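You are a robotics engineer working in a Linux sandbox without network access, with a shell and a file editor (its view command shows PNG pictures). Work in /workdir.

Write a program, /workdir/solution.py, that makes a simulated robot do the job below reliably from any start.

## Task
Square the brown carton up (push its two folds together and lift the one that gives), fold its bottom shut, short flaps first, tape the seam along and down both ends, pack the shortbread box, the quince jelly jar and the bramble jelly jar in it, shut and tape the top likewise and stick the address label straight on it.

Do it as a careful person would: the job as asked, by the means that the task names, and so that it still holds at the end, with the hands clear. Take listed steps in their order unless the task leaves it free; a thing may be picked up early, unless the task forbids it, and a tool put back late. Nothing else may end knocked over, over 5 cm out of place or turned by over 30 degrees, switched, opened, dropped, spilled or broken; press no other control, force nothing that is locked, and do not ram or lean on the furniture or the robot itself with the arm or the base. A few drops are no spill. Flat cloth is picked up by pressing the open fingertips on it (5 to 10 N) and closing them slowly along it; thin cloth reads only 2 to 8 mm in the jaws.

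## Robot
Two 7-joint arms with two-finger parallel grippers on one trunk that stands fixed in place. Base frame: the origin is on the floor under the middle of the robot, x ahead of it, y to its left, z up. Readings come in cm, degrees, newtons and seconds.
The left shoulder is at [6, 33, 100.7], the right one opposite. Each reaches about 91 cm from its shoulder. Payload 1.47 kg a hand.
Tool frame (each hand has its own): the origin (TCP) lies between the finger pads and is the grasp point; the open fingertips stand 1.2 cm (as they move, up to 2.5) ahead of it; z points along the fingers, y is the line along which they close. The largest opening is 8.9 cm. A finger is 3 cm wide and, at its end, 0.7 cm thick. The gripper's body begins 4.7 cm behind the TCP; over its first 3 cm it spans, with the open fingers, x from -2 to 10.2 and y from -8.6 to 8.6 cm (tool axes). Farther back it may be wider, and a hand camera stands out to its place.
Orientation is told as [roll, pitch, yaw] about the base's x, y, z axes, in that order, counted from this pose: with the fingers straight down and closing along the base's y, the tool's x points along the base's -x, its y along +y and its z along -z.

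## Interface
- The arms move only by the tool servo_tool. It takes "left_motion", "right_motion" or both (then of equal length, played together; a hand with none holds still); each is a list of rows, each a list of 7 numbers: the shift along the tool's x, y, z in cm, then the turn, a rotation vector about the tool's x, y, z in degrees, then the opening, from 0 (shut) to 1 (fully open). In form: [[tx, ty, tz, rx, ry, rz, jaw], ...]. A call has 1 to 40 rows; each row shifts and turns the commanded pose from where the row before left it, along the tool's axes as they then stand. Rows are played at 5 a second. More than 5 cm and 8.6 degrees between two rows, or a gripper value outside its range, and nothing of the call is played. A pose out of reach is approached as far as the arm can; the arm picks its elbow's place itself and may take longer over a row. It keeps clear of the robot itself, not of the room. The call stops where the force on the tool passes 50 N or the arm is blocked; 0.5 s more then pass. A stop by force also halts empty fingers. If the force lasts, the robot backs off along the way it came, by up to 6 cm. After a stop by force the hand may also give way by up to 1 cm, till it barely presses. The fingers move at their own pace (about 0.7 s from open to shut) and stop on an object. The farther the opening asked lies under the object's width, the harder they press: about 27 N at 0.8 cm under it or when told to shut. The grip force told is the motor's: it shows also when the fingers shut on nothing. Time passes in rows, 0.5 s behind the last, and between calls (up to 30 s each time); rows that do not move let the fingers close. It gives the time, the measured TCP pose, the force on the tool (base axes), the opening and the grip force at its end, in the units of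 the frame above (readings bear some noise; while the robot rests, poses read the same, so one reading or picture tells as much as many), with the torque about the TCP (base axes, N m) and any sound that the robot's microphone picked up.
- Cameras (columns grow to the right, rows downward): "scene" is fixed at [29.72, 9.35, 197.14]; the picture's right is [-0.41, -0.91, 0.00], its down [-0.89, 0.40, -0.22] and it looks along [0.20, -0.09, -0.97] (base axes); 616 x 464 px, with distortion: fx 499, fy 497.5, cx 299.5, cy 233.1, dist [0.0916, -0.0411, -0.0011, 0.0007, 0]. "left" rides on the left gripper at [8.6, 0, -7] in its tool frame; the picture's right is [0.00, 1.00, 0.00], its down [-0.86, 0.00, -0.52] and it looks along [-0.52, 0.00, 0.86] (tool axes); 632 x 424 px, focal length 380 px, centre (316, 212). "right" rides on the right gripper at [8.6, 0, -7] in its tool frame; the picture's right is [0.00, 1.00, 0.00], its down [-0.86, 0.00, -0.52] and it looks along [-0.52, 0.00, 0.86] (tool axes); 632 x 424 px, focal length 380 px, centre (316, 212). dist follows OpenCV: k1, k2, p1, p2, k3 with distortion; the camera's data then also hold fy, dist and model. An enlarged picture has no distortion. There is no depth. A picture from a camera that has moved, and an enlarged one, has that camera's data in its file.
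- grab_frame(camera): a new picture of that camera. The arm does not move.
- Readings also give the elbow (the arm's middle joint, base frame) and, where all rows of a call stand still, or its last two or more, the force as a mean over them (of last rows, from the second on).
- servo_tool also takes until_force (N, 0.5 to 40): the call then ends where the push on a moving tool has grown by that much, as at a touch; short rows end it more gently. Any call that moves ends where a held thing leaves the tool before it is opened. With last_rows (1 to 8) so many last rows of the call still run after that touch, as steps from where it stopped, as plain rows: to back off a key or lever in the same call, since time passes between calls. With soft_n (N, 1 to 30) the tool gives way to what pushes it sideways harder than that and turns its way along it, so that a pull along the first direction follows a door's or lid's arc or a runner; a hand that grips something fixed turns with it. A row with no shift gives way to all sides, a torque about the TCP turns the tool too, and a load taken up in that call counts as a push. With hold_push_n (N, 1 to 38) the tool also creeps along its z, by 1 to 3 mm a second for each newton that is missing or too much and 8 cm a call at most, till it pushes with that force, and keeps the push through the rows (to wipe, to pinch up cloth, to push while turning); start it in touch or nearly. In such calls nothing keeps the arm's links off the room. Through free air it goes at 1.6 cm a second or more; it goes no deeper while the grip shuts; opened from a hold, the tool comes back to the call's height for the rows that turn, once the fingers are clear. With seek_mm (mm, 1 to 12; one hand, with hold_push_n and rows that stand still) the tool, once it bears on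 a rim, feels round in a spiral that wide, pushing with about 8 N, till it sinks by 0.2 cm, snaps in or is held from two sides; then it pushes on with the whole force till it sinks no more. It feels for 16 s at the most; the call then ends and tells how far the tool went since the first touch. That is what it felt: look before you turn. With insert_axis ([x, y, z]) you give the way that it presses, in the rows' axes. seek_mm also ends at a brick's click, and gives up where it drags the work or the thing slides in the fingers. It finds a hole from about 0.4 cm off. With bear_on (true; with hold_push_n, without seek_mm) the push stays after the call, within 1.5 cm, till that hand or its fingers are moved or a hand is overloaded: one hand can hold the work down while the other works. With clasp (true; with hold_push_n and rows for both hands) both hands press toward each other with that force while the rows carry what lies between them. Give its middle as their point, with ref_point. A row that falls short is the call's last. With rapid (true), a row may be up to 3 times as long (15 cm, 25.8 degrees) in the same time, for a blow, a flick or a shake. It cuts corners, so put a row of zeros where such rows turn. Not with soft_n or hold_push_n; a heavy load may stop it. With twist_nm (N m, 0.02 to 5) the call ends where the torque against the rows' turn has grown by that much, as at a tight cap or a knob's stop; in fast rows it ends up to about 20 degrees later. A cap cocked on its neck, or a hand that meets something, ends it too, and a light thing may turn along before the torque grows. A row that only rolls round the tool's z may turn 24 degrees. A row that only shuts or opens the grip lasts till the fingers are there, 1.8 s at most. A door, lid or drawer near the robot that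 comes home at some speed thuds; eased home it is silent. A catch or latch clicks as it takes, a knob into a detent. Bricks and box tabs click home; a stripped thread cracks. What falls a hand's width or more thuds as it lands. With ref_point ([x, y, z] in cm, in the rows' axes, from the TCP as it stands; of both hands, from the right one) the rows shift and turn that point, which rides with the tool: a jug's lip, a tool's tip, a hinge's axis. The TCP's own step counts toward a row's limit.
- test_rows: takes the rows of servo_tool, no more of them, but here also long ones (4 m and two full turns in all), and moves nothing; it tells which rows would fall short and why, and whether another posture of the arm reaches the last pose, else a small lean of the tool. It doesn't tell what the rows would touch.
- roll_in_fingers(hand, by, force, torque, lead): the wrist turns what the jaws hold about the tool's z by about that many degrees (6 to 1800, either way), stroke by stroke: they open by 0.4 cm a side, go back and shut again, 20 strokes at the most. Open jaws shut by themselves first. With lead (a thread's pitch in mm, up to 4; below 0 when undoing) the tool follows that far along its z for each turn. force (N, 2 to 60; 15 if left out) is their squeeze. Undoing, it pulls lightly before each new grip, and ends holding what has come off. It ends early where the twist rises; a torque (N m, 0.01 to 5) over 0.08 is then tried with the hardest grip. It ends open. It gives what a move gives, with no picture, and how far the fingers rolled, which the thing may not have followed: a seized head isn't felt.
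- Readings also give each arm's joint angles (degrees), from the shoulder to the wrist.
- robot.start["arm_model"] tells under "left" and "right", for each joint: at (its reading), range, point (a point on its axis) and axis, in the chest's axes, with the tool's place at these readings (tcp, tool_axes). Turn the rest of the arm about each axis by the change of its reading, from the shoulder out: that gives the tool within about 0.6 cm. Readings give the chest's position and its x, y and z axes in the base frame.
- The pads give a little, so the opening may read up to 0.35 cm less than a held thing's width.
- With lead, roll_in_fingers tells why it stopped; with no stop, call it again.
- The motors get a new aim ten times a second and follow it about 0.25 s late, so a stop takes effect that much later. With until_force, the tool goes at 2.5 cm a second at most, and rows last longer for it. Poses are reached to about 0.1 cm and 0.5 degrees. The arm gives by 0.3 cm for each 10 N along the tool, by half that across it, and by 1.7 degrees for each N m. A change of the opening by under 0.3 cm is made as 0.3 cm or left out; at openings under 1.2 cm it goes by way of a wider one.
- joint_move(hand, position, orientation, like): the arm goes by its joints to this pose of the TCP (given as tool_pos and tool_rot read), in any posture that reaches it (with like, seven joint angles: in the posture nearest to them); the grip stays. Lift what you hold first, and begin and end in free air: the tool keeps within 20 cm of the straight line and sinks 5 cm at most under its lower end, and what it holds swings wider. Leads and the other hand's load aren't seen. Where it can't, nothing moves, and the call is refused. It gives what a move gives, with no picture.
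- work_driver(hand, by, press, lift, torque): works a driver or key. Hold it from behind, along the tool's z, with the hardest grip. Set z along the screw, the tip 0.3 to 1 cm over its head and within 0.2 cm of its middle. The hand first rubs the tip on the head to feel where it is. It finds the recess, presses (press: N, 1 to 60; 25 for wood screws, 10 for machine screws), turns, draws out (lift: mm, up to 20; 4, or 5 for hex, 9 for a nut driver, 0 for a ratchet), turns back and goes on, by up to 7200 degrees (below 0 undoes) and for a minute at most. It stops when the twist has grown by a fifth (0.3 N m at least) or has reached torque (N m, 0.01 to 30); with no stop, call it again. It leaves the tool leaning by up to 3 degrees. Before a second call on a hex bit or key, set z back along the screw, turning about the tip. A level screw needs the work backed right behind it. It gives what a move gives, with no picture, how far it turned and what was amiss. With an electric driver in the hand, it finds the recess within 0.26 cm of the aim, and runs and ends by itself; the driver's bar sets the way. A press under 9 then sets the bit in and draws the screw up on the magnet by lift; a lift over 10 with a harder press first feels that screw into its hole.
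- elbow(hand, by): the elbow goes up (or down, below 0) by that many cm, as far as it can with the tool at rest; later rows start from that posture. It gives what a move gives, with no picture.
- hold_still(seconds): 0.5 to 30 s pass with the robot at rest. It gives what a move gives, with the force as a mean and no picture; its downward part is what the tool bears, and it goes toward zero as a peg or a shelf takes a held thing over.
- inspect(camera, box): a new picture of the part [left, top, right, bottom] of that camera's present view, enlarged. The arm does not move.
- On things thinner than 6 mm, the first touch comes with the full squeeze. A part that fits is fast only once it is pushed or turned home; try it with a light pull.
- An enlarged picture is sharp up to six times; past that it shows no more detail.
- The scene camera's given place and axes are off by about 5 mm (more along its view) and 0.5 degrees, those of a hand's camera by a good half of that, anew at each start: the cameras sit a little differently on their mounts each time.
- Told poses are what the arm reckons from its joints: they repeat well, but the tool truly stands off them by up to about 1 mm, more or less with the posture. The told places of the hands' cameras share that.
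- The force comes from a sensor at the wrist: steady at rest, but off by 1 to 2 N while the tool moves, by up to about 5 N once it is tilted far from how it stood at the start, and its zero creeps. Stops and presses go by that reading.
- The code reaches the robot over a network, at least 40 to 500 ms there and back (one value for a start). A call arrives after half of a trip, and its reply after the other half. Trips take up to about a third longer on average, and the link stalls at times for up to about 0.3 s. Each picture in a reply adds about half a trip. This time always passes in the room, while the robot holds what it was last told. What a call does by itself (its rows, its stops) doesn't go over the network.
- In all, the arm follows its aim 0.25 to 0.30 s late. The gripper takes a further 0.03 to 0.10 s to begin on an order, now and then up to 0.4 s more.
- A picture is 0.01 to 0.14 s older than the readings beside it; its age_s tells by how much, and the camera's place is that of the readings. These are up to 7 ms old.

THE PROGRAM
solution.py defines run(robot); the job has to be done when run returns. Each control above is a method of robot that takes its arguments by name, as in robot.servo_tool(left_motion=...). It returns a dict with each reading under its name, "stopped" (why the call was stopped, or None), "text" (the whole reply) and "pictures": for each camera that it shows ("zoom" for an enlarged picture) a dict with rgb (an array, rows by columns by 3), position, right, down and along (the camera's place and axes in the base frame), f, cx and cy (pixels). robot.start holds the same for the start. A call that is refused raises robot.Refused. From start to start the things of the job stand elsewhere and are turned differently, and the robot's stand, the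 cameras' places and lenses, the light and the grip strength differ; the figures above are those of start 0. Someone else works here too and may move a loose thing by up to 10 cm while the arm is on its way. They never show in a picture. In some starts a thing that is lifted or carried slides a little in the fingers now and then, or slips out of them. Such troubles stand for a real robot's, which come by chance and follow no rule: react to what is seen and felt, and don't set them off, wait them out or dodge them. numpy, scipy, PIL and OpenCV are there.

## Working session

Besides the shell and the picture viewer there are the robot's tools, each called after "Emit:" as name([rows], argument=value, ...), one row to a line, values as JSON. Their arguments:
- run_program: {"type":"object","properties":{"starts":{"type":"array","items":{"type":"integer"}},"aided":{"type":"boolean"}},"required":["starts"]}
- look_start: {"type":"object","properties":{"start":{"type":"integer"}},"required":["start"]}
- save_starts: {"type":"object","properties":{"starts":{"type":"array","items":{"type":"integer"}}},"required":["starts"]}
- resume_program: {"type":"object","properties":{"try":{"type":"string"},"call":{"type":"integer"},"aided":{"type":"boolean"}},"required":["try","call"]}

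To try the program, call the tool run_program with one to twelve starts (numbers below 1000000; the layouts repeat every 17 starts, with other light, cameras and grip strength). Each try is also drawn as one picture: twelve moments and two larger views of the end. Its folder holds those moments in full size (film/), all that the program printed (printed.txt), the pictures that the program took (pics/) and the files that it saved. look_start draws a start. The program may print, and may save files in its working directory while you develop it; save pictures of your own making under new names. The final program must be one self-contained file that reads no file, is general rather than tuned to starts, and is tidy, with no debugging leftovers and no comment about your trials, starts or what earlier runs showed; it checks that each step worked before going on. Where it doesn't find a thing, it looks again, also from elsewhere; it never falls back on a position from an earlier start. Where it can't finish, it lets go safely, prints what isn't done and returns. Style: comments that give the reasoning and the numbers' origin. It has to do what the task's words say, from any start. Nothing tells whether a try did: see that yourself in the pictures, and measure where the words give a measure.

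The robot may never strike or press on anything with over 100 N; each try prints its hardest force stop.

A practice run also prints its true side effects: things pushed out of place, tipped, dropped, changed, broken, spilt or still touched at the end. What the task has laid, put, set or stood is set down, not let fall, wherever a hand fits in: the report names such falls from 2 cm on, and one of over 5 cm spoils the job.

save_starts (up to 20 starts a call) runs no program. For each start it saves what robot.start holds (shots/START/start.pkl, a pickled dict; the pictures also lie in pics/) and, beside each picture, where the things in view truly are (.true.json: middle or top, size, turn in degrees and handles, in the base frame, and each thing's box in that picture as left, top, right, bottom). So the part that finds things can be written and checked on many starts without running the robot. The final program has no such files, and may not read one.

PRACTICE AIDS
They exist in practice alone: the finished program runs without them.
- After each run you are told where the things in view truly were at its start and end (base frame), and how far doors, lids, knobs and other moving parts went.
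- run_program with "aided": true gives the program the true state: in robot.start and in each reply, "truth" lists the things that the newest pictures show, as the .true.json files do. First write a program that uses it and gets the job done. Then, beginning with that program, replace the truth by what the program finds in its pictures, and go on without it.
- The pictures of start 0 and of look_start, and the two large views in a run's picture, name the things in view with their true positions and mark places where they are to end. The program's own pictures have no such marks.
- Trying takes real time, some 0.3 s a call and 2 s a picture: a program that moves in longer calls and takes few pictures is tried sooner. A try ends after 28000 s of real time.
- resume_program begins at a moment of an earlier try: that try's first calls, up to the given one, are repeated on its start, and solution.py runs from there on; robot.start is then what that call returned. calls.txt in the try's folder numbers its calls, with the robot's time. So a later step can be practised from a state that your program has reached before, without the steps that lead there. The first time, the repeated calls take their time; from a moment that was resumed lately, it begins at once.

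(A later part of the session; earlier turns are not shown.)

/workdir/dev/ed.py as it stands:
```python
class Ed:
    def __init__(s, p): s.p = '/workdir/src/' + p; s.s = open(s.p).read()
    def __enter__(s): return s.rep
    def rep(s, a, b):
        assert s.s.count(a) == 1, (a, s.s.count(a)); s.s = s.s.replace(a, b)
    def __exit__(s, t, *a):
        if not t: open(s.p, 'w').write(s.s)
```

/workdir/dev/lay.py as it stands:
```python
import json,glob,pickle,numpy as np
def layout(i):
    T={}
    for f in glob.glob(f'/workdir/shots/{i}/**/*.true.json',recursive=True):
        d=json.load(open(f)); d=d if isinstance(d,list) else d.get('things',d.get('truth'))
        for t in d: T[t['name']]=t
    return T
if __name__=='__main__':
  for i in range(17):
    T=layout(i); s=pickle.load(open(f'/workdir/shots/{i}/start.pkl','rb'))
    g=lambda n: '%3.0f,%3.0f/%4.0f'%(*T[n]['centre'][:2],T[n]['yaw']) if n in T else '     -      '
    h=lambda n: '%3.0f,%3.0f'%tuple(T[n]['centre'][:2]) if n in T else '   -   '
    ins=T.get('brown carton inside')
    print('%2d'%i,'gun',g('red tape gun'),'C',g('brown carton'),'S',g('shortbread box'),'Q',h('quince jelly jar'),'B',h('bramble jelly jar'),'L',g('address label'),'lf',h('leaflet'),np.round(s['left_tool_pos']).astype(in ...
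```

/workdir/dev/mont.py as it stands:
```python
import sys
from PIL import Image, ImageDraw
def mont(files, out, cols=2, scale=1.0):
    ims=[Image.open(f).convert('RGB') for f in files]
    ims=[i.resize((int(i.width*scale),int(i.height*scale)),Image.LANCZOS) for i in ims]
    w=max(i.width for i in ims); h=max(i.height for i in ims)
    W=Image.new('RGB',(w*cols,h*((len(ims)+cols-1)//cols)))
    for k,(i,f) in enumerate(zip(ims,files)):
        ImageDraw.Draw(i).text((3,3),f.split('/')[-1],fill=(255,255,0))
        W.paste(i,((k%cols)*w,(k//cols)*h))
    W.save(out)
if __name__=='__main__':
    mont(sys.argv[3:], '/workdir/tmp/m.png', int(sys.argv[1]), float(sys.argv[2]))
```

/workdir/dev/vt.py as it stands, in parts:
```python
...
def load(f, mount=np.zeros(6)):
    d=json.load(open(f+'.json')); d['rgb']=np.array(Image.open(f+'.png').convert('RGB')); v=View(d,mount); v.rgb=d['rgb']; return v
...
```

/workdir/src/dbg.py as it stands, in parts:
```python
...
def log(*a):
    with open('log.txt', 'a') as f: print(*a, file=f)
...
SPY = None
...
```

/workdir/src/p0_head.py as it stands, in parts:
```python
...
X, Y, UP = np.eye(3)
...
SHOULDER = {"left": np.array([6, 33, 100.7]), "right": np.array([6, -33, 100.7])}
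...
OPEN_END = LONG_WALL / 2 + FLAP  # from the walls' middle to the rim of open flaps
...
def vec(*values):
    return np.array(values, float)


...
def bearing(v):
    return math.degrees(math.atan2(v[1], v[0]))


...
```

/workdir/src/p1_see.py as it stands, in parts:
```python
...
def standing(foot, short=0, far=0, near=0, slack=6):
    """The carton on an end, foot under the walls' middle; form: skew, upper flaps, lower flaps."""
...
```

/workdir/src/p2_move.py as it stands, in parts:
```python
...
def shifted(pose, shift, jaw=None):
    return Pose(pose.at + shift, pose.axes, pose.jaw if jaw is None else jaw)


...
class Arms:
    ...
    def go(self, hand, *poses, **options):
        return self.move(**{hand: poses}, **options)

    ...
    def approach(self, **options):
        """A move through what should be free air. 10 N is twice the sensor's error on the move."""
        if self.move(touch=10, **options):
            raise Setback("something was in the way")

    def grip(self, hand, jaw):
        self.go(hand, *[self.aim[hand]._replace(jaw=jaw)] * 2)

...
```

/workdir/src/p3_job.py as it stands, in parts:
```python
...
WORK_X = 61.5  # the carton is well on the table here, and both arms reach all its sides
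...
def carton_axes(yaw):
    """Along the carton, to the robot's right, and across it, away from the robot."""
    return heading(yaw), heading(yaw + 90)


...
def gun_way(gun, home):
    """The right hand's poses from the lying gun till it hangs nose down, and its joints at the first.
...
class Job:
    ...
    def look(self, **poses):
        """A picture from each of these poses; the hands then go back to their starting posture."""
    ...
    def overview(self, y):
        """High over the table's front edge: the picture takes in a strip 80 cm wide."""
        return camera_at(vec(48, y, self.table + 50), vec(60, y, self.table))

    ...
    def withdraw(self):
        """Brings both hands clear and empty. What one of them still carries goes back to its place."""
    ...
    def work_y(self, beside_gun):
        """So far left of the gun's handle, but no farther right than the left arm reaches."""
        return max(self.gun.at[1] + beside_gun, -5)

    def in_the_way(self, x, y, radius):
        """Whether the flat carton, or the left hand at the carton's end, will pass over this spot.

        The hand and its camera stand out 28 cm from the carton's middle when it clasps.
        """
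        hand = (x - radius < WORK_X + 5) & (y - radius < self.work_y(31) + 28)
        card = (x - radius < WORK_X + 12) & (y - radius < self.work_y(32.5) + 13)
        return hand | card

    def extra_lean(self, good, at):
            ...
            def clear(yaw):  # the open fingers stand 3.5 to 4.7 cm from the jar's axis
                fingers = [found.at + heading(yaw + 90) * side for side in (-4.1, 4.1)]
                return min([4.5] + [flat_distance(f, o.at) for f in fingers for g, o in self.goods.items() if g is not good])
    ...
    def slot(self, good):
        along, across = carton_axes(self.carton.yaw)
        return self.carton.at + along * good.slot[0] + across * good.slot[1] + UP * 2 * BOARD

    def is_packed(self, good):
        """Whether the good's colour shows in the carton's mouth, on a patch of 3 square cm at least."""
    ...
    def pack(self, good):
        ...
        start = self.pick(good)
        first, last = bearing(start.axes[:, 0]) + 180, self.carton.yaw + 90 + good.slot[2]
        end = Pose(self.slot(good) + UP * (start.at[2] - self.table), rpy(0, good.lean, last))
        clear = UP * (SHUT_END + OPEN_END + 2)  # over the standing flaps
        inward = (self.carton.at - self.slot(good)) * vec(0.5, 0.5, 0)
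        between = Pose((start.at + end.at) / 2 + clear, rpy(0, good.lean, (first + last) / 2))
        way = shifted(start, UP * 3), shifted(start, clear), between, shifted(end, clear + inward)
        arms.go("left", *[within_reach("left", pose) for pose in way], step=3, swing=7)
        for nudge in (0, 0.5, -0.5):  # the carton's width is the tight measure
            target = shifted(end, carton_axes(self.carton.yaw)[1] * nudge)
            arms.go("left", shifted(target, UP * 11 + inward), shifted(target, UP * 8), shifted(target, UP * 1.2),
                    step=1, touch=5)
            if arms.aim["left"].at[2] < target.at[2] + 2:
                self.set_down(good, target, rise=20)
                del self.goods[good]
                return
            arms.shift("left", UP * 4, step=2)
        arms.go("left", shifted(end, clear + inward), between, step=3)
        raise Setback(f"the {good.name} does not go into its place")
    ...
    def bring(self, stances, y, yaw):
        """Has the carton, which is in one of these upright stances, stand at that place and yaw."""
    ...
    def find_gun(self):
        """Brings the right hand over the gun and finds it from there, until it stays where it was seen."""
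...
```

```bash
cd /workdir; python dev/mont.py 2 0.8 runs/068_start2/v297_right.png runs/068_start2/v300_right.png runs/076_start2/v158_right.png runs/076_start2/v160_right.png; grep -h "lost\|held thing" runs/076_start2/log.txt runs/068_start2/log.txt | sed 's/ j [-0-9,]*//' | cut -c1-160
```

```text
78 [153] square:1040 L 61.4,9.4,76.7 F -0,-0,0 w4.4 R 61.3,-14.8,88.1 F -0,-1,1 w3.5 j -3,24,14,104,30,50,-10 stopped in row 5 (right hand): the held thing left
84 [164] square:1046 R 61.1,-8.1,85.6 F -1,0,2 w3.5 stopped in row 3 (right hand): the held thing left the tool
130 [278] fold_long_flaps:1187 L 61.2,14.5,91.4 F 0,-0,4 w4.6 R 61.1,-4.4,91.4 F -1,-0,8 w4.3 j 1,26,12,112,90,55,12 stopped in row 3 (left hand): the held thin
141 [301] fold_long_flaps:1195 L 60.9,13.8,92.0 F -0,-0,5 w6.5 R 61.2,-3.6,92.2 F 0,-0,6 w6.6 j 1,40,8,88,67,79,87 stopped in row 8 (right hand): the held thing
145 [309] fold_long_flaps:1196 L 60.4,17.8,95.4 F -1,-1,-1 w4.0 R 60.3,-7.7,95.3 F -1,0,0 w4.0 j -2,24,9,106,72,68,54 stopped in row 6 (left hand): the held thi
248 [543] pick_gun:1245 R 65.3,-26.0,95.1 F 0,0,-1 w0.0 stopped in row 10 (right hand): the held thing left the tool
!!  Dropped the right hand lost what it held ['go:526', 'move:1603', 'move:503', 'note:468']
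```

View /workdir/tmp/m.png

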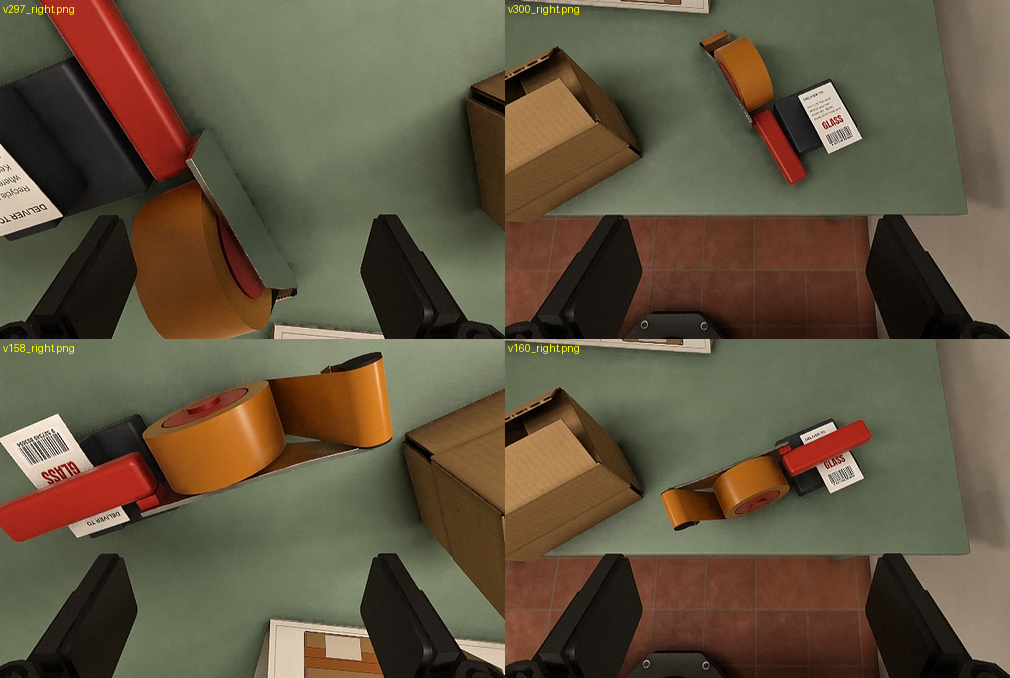

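```bash
cd /workdir; src/lg 084:33 345 382 | grep -v "FIT card" | cut -c1-170; echo; src/lg 084:33 "snap" | cut -c1-170;  src/lg 084:34 "snap|reach" | cut -c1-250
```

```text
345 [853] see_carton:759 R 55.0,-31.0,106.0 F -0,-0,0 w8.9
   TRUE [67.3, -5.4, 78.7] -90.0 90 bbf=90 bw=90 fbf=90 lbf=90 lw=90 rbf=90 rw=90
346 [856] go_over:962 L 55.0,31.0,106.0 F 0,-0,-0 w8.8
347 [858] go_over:963 L 69.0,12.3,100.0 F 1,-0,0 w8.9
348 [859] go_over:964 L 69.0,12.3,89.5 F 0,-0,-0 w8.8
349 PIC v349_left hover:977
   FIT red lv5.5 [] -> [70.2, 11.75] -3.2 [] m0.99
350 [862] go_over:964 L 69.0,12.2,89.5 F 0,-0,-0 w8.8
351 [863] take:1048 L 69.3,12.1,87.5 F 0,-0,-0 w7.2
352 [866] take:1049 L 70.2,12.0,83.8 F 0,0,-0 w7.2 stopped in row 6 (left hand): the force on the tool changed by as much as was asked; the commanded pose now lies on the
!!  Setback something was in the way ['pack:1099', 'pick:1065', 'take:1049', 'approach:561']
353 [869] withdraw:837 L 69.6,12.2,102.0 F 0,-0,-0 w7.2
354 [872] withdraw:842 L 55.1,30.9,106.0 F 0,-0,-0 w7.2
355 [875] is_packed:1081 L 54.4,-3.7,107.3 F -0,-0,-1 w7.2
356 [877] is_packed:1081 L 54.3,-3.8,107.3 F -0,-0,-1 w8.8
357 PIC v357_left is_packed:1081
358 [880] is_packed:1081 L 55.0,31.0,106.0 F 0,-0,-0 w8.8
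359 [883] see_carton:759 L 43.9,7.9,109.6 F -0,-0,-0 w8.8
360 PIC v360_left see_carton:759
361 [886] see_carton:759 L 55.0,31.1,106.0 F -0,-0,0 w8.8
362 [889] see_carton:759 R 43.8,-18.4,109.6 F -0,-0,0 w8.9
363 PIC v363_right see_carton:759
364 [892] see_carton:759 R 55.0,-31.1,106.0 F 0,-0,0 w8.9
   TRUE [67.4, -5.4, 78.7] -91.0 90 bbf=90 bw=90 fbf=90 lbf=90 lw=90 rbf=90 rw=90
365 [894] go_over:962 L 55.0,31.0,106.0 F -0,-0,-0 w8.8
366 [896] go_over:963 L 68.9,12.1,100.0 F 0,0,-0 w8.9
367 [897] go_over:964 L 69.2,12.1,89.5 F 0,-0,-0 w8.8
368 PIC v368_left hover:977
   FIT red lv5.5 [] -> [70.22, 11.72] -3.8 [] m1.00
369 [899] go_over:964 L 69.2,12.1,89.5 F 0,-0,-0 w8.8
370 [901] take:1048 L 69.4,12.0,87.6 F 0,-0,-0 w7.2
371 [904] take:1049 L 70.3,11.6,80.6 F 0,0,-0 w7.2
372 [906] take:1050 L 70.3,11.6,80.7 F 0,-1,0 w4.3
373 [910] pack:1106 L 62.7,-3.7,99.0 F 1,0,-2 w4.3
374 [917] pack:1109 L 64.3,-2.2,85.0 F 0,-0,-2 w4.3 stopped in row 17 (left hand): the force on the tool changed by as much as was asked; the commanded pose now lies on t
375 [918] pack:1115 L 64.2,-2.2,89.1 F 0,-0,-2 w4.3
376 [925] pack:1109 L 64.6,-2.2,84.9 F 0,-1,-2 w4.3 stopped in row 14 (left hand): the force on the tool changed by as much as was asked; the commanded pose now lies on t
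377 [926] pack:1115 L 64.6,-2.1,89.0 F 0,-0,-2 w4.3
378 [932] pack:1109 L 63.6,-2.2,84.8 F -0,-1,-2 w4.3 stopped in row 15 (left hand): the force on the tool changed by as much as was asked; the commanded pose now lies on 
379 [934] pack:1115 L 63.6,-2.1,88.9 F 0,-0,-2 w4.3
380 [936] pack:1116 L 67.2,4.8,98.6 F -0,-0,-2 w4.3
!!  Setback the quince jelly jar does not go into its place ['achieve:805', '<lambda>:1759', 'pack:1117']
381 [938] stand_aside:729 R 48.0,-55.4,111.0 F 0,0,0 w8.9
382 [941] put_back:1057 L 70.2,11.8,82.6 F 0,0,-2 w4.3

243 [592] run_tape:1560 R 51.0,15.5,103.5 F -1,2,-4 w2.2 heard: snap
538 [1349] bear:1485 R 77.0,-31.9,89.6 F 3,-6,-3 w2.2 heard: snap, rip
541 [1353] run_tape:1517 R 76.2,-32.0,91.5 F 2,-6,-4 w2.2 heard: snap, rip
573 [1426] run_tape:1560 R 51.1,15.7,98.1 F -1,2,-4 w2.2 heard: snap
213 [474] raise_elbow:606 L 63.6,-1.2,105.4 F -0,2,1 w8.9 left hand out of reach, approached as far as the arm can: row 1
230 [499] run_tape:1560 R 50.0,19.3,104.6 F -2,3,-2 w2.2 heard: snap
485 [1090] raise_elbow:606 L 63.2,-2.0,99.3 F -0,1,0 w8.9 left hand out of reach, approached as far as the arm can: row 1
501 [1112] run_tape:1560 R 47.3,23.9,94.3 F -1,2,-3 w2.2 heard: snap, rip
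504 [1122] run_tape:1566 R 57.1,8.0,114.3 F -1,2,-3 w2.2 heard: snap
```

```bash
cd /workdir; src/lg 084:33 528 546 | grep -v "FIT card" | cut -c1-150; src/lg 084:33 "PIC.*tape_holds" | cut -c1-100;  src/lg 084:34 "PIC.*tape_holds" | cut -c1-100; src/lg 084:34 492 504 | cut -c1-150
```

```text
528 [1334] hold:1496 L 57.6,3.4,88.4 F 1,-0,5 w4.5
529 [1335] hold:1497 L 57.7,3.4,86.8 F -0,-0,9 w4.5
530 [1336] hold:1498 L 57.8,3.4,86.5 F -1,-0,10 w4.6
531 [1337] hold:1498 L 57.7,3.4,86.2 F 0,0,11 w4.6
532 [1339] hold:1498 L 57.7,3.3,86.1 F -1,0,14 w4.6
533 [1340] hold:1499 L 57.7,3.3,86.2 F 2,-0,13 w4.6
534 [1341] hold:1500 L 57.7,3.3,86.1 F 0,-0,16 w4.6
535 [1344] run_tape:1511 R 75.8,-34.3,98.8 F -0,-0,-4 w2.2
536 [1347] run_tape:1512 R 77.9,-33.4,89.6 F -0,-0,-4 w2.2
537 [1348] run_tape:1513 R 77.2,-32.0,89.6 F 0,-2,-4 w2.2 heard: rip
538 [1349] bear:1485 R 77.0,-31.9,89.6 F 3,-6,-3 w2.2 heard: snap, rip
539 [1351] bear:1485 R 77.0,-31.8,89.6 F 3,-6,-3 w2.2
540 [1352] bear:1485 R 76.9,-31.8,89.6 F 4,-7,-3 w2.2
541 [1353] run_tape:1517 R 76.2,-32.0,91.5 F 2,-6,-4 w2.2 heard: snap, rip
542 [1354] bear:1485 R 76.2,-32.0,91.5 F 3,-7,-3 w2.2
543 [1356] run_tape:1521 R 75.6,-32.1,93.1 F 3,-6,-4 w2.3
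544 [1360] run_tape:1525 R 73.5,-29.6,98.5 F -0,-0,-4 w2.2 heard: rip, rip
545 [1366] run_tape:1527 R 67.5,-17.5,105.8 F -1,0,3 w2.3 heard: rip, rip
546 [1367] bear:1485 R 67.5,-17.5,105.8 F -0,0,4 w2.3
167 PIC v167_left tape_holds:1573
170 PIC v170_right tape_holds:1573
280 PIC v280_left tape_holds:1573
283 PIC v283_right tape_holds:1573
496 PIC v496_left tape_holds:1573
499 PIC v499_right tape_holds:1573
610 PIC v610_left tape_holds:1573
613 PIC v613_right tape_holds:1573
152 PIC v152_left tape_holds:1573
155 PIC v155_right tape_holds:1573
267 PIC v267_left tape_holds:1573
270 PIC v270_right tape_holds:1573
427 PIC v427_left tape_holds:1573
430 PIC v430_right tape_holds:1573
538 PIC v538_left tape_holds:1573
541 PIC v541_right tape_holds:1573
492 [1099] hold:1499 L 63.3,-2.0,84.9 F 4,-3,14 w8.9
493 [1100] hold:1500 L 63.3,-2.0,84.9 F 2,-3,17 w8.9
494 [1100] bear:1485 R 47.3,24.0,94.4 F -2,2,2 w2.2
495 [1101] run_tape:1550 R 46.8,24.8,94.4 F -2,2,2 w2.2 heard: rip
496 [1105] run_tape:1551 R 44.9,28.1,88.6 F -2,2,-3 w2.2 heard: rip
497 [1106] bear:1485 R 44.8,28.0,88.6 F -4,5,-3 w2.2 heard: rip
498 [1107] bear:1485 R 44.8,27.9,88.6 F -4,6,-3 w2.2
499 [1108] run_tape:1555 R 44.8,27.9,87.7 F -5,6,-3 w2.2
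500 [1109] run_tape:1555 R 44.8,27.9,86.6 F -4,6,-3 w2.2 heard: rip
501 [1112] run_tape:1560 R 47.3,23.9,94.3 F -1,2,-3 w2.2 heard: snap, rip
502 [1114] run_tape:1564 R 45.9,26.4,92.3 F -1,2,-3 w2.2
503 [1119] run_tape:1565 L 52.0,50.7,112.2 F -0,1,0 w8.9
504 [1122] run_tape:1566 R 57.1,8.0,114.3 F -1,2,-3 w2.2 heard: snap
```

```bash
cd /workdir; python dev/mont.py 2 0.9 runs/084_start33/v610_left.png runs/084_start33/v613_right.png runs/084_start34/v538_left.png runs/084_start34/v541_right.png runs/084_start33/v357_left.png runs/084_start33/v283_right.png
```

```text
(no output)
```

View /workdir/tmp/m.png

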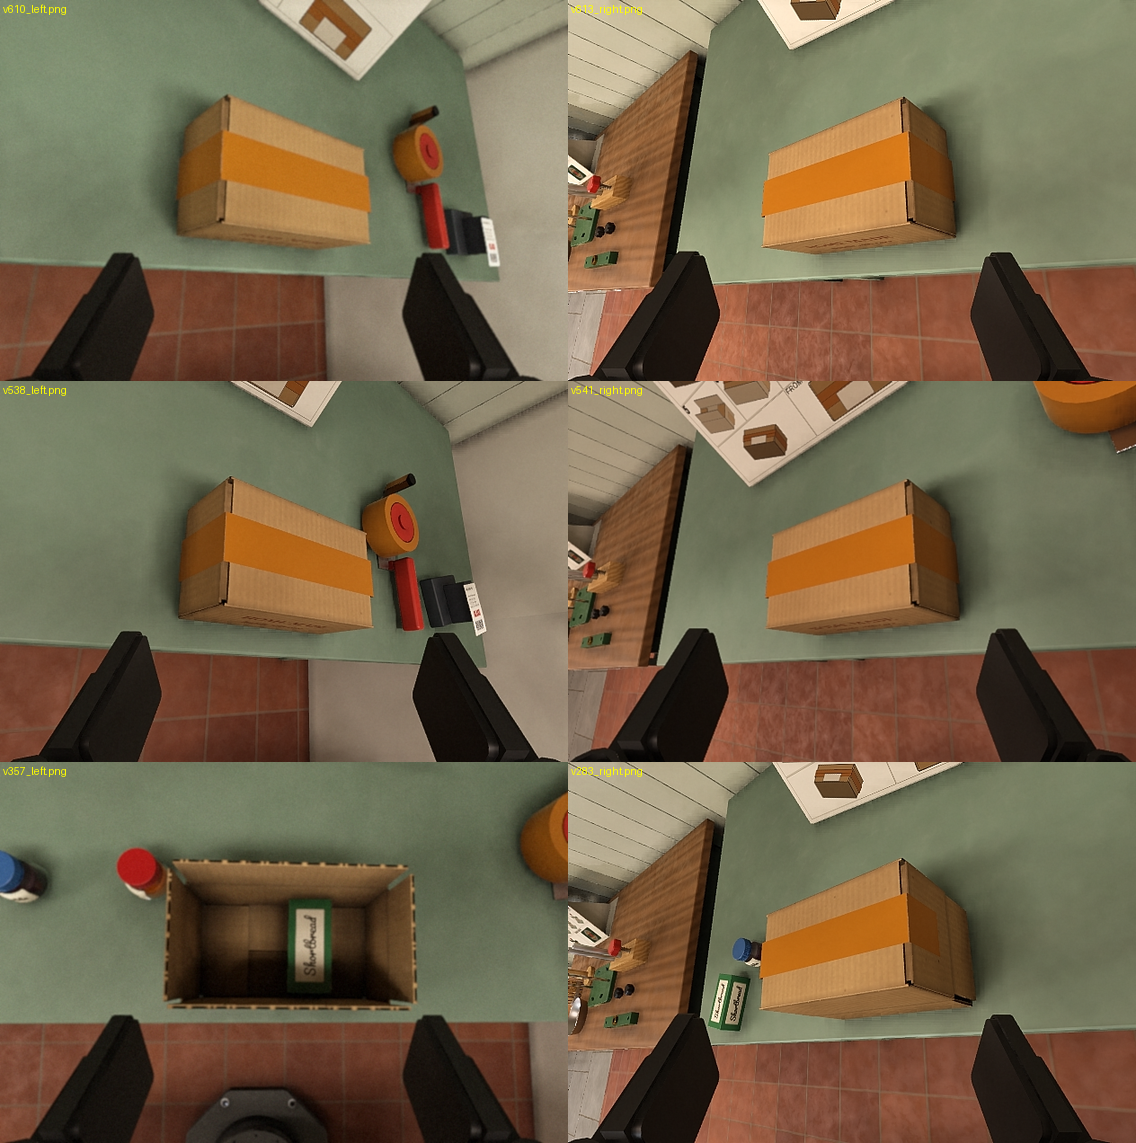

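```bash
cd /workdir; cat > dev/pk.py <<'EOF'
import json,glob,re,sys,numpy as np
for d in sorted(glob.glob('/workdir/runs/%s_start*'%sys.argv[1])):
    names=[l.split()[2] for l in open(d+'/log.txt') if 'PIC' in l and 'is_packed' in l]
    if not names: continue
    T={t['name']:t for t in json.load(open(f'{d}/{names[-1]}.json'))['truth']}
    c=T.get('brown carton inside top') ; 
    w=[T.get(k) for k in ('brown carton left wall','brown carton right wall')]
    if None in w: print(d,'?',list(T)); continue
    a,b=(np.array(x['centre']) for x in w); m=(a+b)/2; al=(b-a)/np.linalg.norm(b-a); ac=np.array([-al[1],al[0],0])
    print(d[-11:],[(k[:2],round((t['centre']-m)@al,1),round((t['centre']-m)@ac,1),round(t['centre'][2],1),t['tilt']) for k,t in T.items() if 'jar' in k or 'box' in k])
EOF
python dev/pk.py "08[014]" | sed 's/np.float64//g'; python dev/lay.py | cut -c1-200
```

```text
080_start18 [('sh', (3.0), (-0.1), 76.8, 5), ('qu', (-3.0), (2.8), 77.5, 6), ('br', (-2.9), (-2.3), 77.5, 7)]
080_start21 [('sh', (3.0), (-0.1), 76.8, 5), ('qu', (-3.0), (3.2), 77.5, 6), ('br', (-3.0), (-2.6), 77.6, 7)]
080_start23 [('sh', (3.0), (0.1), 76.8, 5), ('qu', (-2.9), (3.0), 77.5, 6), ('br', (-2.9), (-2.6), 77.5, 6)]
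080_start24 [('sh', (-25.8), (14.8), 76.2, 0), ('qu', (-32.6), (2.1), 77.0, 0), ('br', (-41.5), (-2.4), 77.0, 0)]
080_start25 [('sh', (3.1), (0.0), 76.8, 5), ('qu', (-2.9), (3.2), 77.5, 6), ('br', (-3.0), (-2.0), 77.5, 7)]
080_start31 [('sh', (3.0), (0.3), 76.8, 5), ('qu', (-3.0), (3.0), 77.5, 6), ('br', (-2.8), (-3.0), 77.5, 6)]
080_start32 [('sh', (-26.1), (12.9), 76.2, 0), ('qu', (-32.1), (-2.0), 77.0, 0), ('br', (-39.4), (2.4), 77.0, 0)]
081_start24 [('sh', (3.0), (-0.0), 76.8, 5), ('qu', (-2.9), (3.2), 77.5, 6), ('br', (-2.7), (-2.6), 77.5, 6)]
081_start26 [('sh', (-25.7), (14.5), 76.2, 0), ('qu', (-35.6), (8.5), 77.0, 0), ('br', (-33.5), (-0.4), 77.0, 0)]
081_start27 [('sh', (3.0), (-0.1), 76.8, 5), ('qu', (-3.0), (3.1), 77.5, 6), ('br', (-2.9), (-2.7), 77.5, 6)]
081_start28 [('sh', (3.0), (0.2), 76.8, 5), ('qu', (-3.0), (3.2), 77.5, 6), ('br', (-30.5), (1.8), 76.6, 98)]
081_start30 [('sh', (3.0), (0.3), 76.8, 5), ('qu', (-2.9), (3.2), 77.5, 6), ('br', (-2.9), (-2.3), 77.5, 6)]
081_start32 [('sh', (3.0), (-0.1), 76.8, 5), ('qu', (-3.1), (3.2), 77.6, 7), ('br', (-3.0), (-2.2), 77.6, 7)]
081_start33 [('sh', (3.0), (0.1), 76.8, 5), ('qu', (-3.1), (3.2), 77.5, 7), ('br', (-3.1), (-2.6), 77.5, 7)]
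/084_start0 [('sh', (3.0), (0.1), 76.8, 5), ('qu', (-2.9), (3.1), 77.5, 6), ('br', (-3.0), (-2.7), 77.5, 7)]
084_start26 [('sh', (3.0), (0.5), 76.8, 5), ('qu', (-2.9), (3.1), 77.5, 6), ('br', (-3.0), (-2.9), 77.5, 7)]
084_start29 [('sh', (3.0), (0.0), 76.8, 5), ('qu', (-2.8), (3.1), 77.5, 6), ('br', (-2.9), (-2.8), 77.5, 6)]
084_start33 [('sh', (2.9), (0.3), 76.8, 5), ('qu', (-3.0), (3.0), 77.5, 6), ('br', (-3.2), (-2.7), 77.5, 7)]
084_start34 [('sh', (3.0), (-0.0), 76.8, 5), ('qu', (-2.7), (3.2), 77.5, 6), ('br', (-2.9), (-2.9), 77.5, 6)]
 0 gun  72,-24/   5 C  69, 11/ -93 S  65, 41/-163 Q  56, 32 B  72, 28 L  63,-43/ -75 lf    -    [ 30  65 103] [ 45  -9 105] 380 False (424, 632)
 1 gun  72,-19/   5 C  62, 18/ -82 S  66, 47/   8 Q  61, 37 B  78, 29 L  62,-36/ -78 lf    -    [ 27  67 109] [ 46  -7 103] 380 False (424, 632)
 2 gun      -       C  60, 10/ -94 S  62, 32/ -88 Q  71, 39 B  72, 26 L  66,-41/ -65 lf    -    [ 37  28 109] [ 38 -10 106] 380 False (424, 632)
 3 gun  72,-24/   5 C  66,  7/-107 S  72, 39/  94 Q  65, 28 B  76, 28 L  66,-38/-100 lf    -    [ 31  65 109] [ 44 -15 105] 380 False (424, 632)
 4 gun  72,-24/   5 C  61, 10/ -94 S  66, 32/ 108 Q  80, 28 B  63, 46 L  71,-41/ -74 lf    -    [ 47  26 101] [ 45 -11 102] 380 False (424, 632)
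 5 gun      -       C  65,-18/-130 S  69,  6/-119 Q  58,  2 B  58, 17 L  65,-69/ -94 lf    -    [46  6 99] [ 40 -31 107] 380 False (424, 632)
 6 gun      -       C      -       S  75, 32/-120 Q  60, 22 B  71, 20 L  70,-46/-116 lf    -    [ 34  62 106] [ 38 -10 107] 380 False (424, 632)
 7 gun  72,-14/   5 C  62, 20/ -75 S  75, 40/ -26 Q  63, 39 B  58, 56 L  67,-32/-125 lf    -    [ 41  32 106] [46  1 99] 380 False (424, 632)
 8 gun  72,-24/   5 C  62,  8/ -78 S  76, 34/ -95 Q  65, 44 B  60, 25 L  61,-40/ -83 lf    -    [ 37  28 109] [45 -9 98] 380 False (424, 632)
 9 gun  72,-24/   5 C  63,  9/ -84 S  76, 30/-141 Q  64, 24 B  61, 38 L  65,-40/-126 lf    -    [ 38  27 109] [ 44 -13 103] 380 False (424, 632)
10 gun  72,-19/   5 C  70, 13/ -93 S  74, 40/  44 Q  72, 30 B  60, 47 L  73,-37/ -77 lf    -    [ 51  41 105] [ 45  -9 104] 380 False (424, 632)
11 gun  72,-24/   5 C  63, 10/ -78 S  76, 28/ -73 Q  62, 31 B  61, 40 L  59,-42/-114 lf    -    [ 51  28 101] [46 -8 99] 380 False (424, 632)
12 gun      -       C      -       S  80, 31/ -96 Q  65, 27 B  60, 41 L  77,-40/ -84 lf    -    [ 31  64 105] [ 38 -10 107] 380 False (424, 632)
13 gun  72,-19/   5 C  69, 16/-103 S  78, 36/ 115 Q  64, 36 B  57, 52 L  61,-36/ -59 lf    -    [ 47  43 100] [ 45  -9 101] 380 False (424, 632)
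14 gun      -       C  63, -3/ -96 S  78, 17/  78 Q  59, 18 B  56, 30 L  73,-49/ -88 lf    -    [ 41  22 105] [ 43 -16 106] 380 False (424, 632)
15 gun  72,-14/   5 C  69, 20/-120 S  74, 41/ 155 Q  59, 42 B  64, 54 L  74,-30/-111 lf    -    [ 44  47 101] [50 -3 99] 380 False (424, 632)
16 gun  72,-44/   5 C  64,-15/-119 S  65, 15/ -12 Q  68,  5 B  70, 27 L  60,-61/ -87 lf    -    [ 49   9 106] [ 44 -24 103] 380 False (424, 632)
```

```bash
cd /workdir; cat > tmp/e.py <<'EOF'
exec(open('/workdir/dev/ed.py').read())
with Ed('p3_job.py') as rep:
    rep('''        The hand and its camera stand out 28 cm from the carton's middle when it clasps.
        """
        hand = (x - radius < WORK_X + 5) & (y - radius < self.work_y(31) + 28)
        card = (x - radius < WORK_X + 12) & (y - radius < self.work_y(32.5) + 13)
        return hand | card
''', '''        The hand and its camera stand out 28 cm from the carton's middle when it clasps, and its
        knuckles would meet the standing flaps when it takes a good from within 18 cm.
        """
        zones = (5, self.work_y(31) + 28), (9, self.work_y(31) + 18), (12, self.work_y(32.5) + 13)
        return np.any([(x - radius < WORK_X + depth) & (y - radius < edge) for depth, edge in zones], 0)
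''')
    rep('''        for nudge in (0, 0.5, -0.5):  # the carton's width is the tight measure
            target = shifted(end, carton_axes(self.carton.yaw)[1] * nudge)
''', '''        along, across = carton_axes(self.carton.yaw)
        for outward, aside in ((0, 0), (0.6, 0.4), (0.6, -0.4)):  # should it land on another good
            target = shifted(end, along * math.copysign(outward, good.slot[0]) + across * aside)
''')
EOF
python tmp/e.py; cat > src/x6.py <<'EOF'
# let the gun go at a station of its way, and see how it lands
def tgun(self, tag):
    self.look(right=self.overview(-15)); t = SPY.T.get('red tape gun'); c = SPY.T.get('brown carton')
    log('   LAND', tag, t and (t['centre'], t['yaw'], t['tilt'], t['handles']), c and (c['centre'], c['yaw'], c['tilt'])); SPY.T.clear()
def drop(self, k):
    y = self.work_y(27.5); a = self.arms
    self.bring((standing(OPEN_END, 86, 50, 50),), y, bearing(vec(WORK_X, y) - SHOULDER["right"][:2]) - 90)
    self.find_gun(); self.gun_home = self.gun_home or self.gun
    way = gun_way(self.gun, self.gun_home)[0]
    a.go('right', shifted(way[0], UP * 7)); a.approach(right=[way[0]], step=1); a.grip('right', 0); a.carrying = 'right'
    a.go('right', *way[1:k + 1], step=3); a.carrying = None
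    a.grip('right', .3); a.grip('right', .3); self.withdraw(); tgun(self, k)
_st = Job.steps
def steps(self):
    lab = [t for t in self.robot.start['truth'] if t['name'] == 'address label'][0]
    k = {-75: 6, -126: 7, -84: 8, -87: 9, -78: 11, -116: 13, -125: 14, -77: 15, -59: 16, -88: 16}[round(lab['yaw'])]
    return _st(self)[:3] + [('x', lambda: drop(self, k))]
Job.steps = steps
EOF
src/mk x6.py
```

```text
(no output)
```

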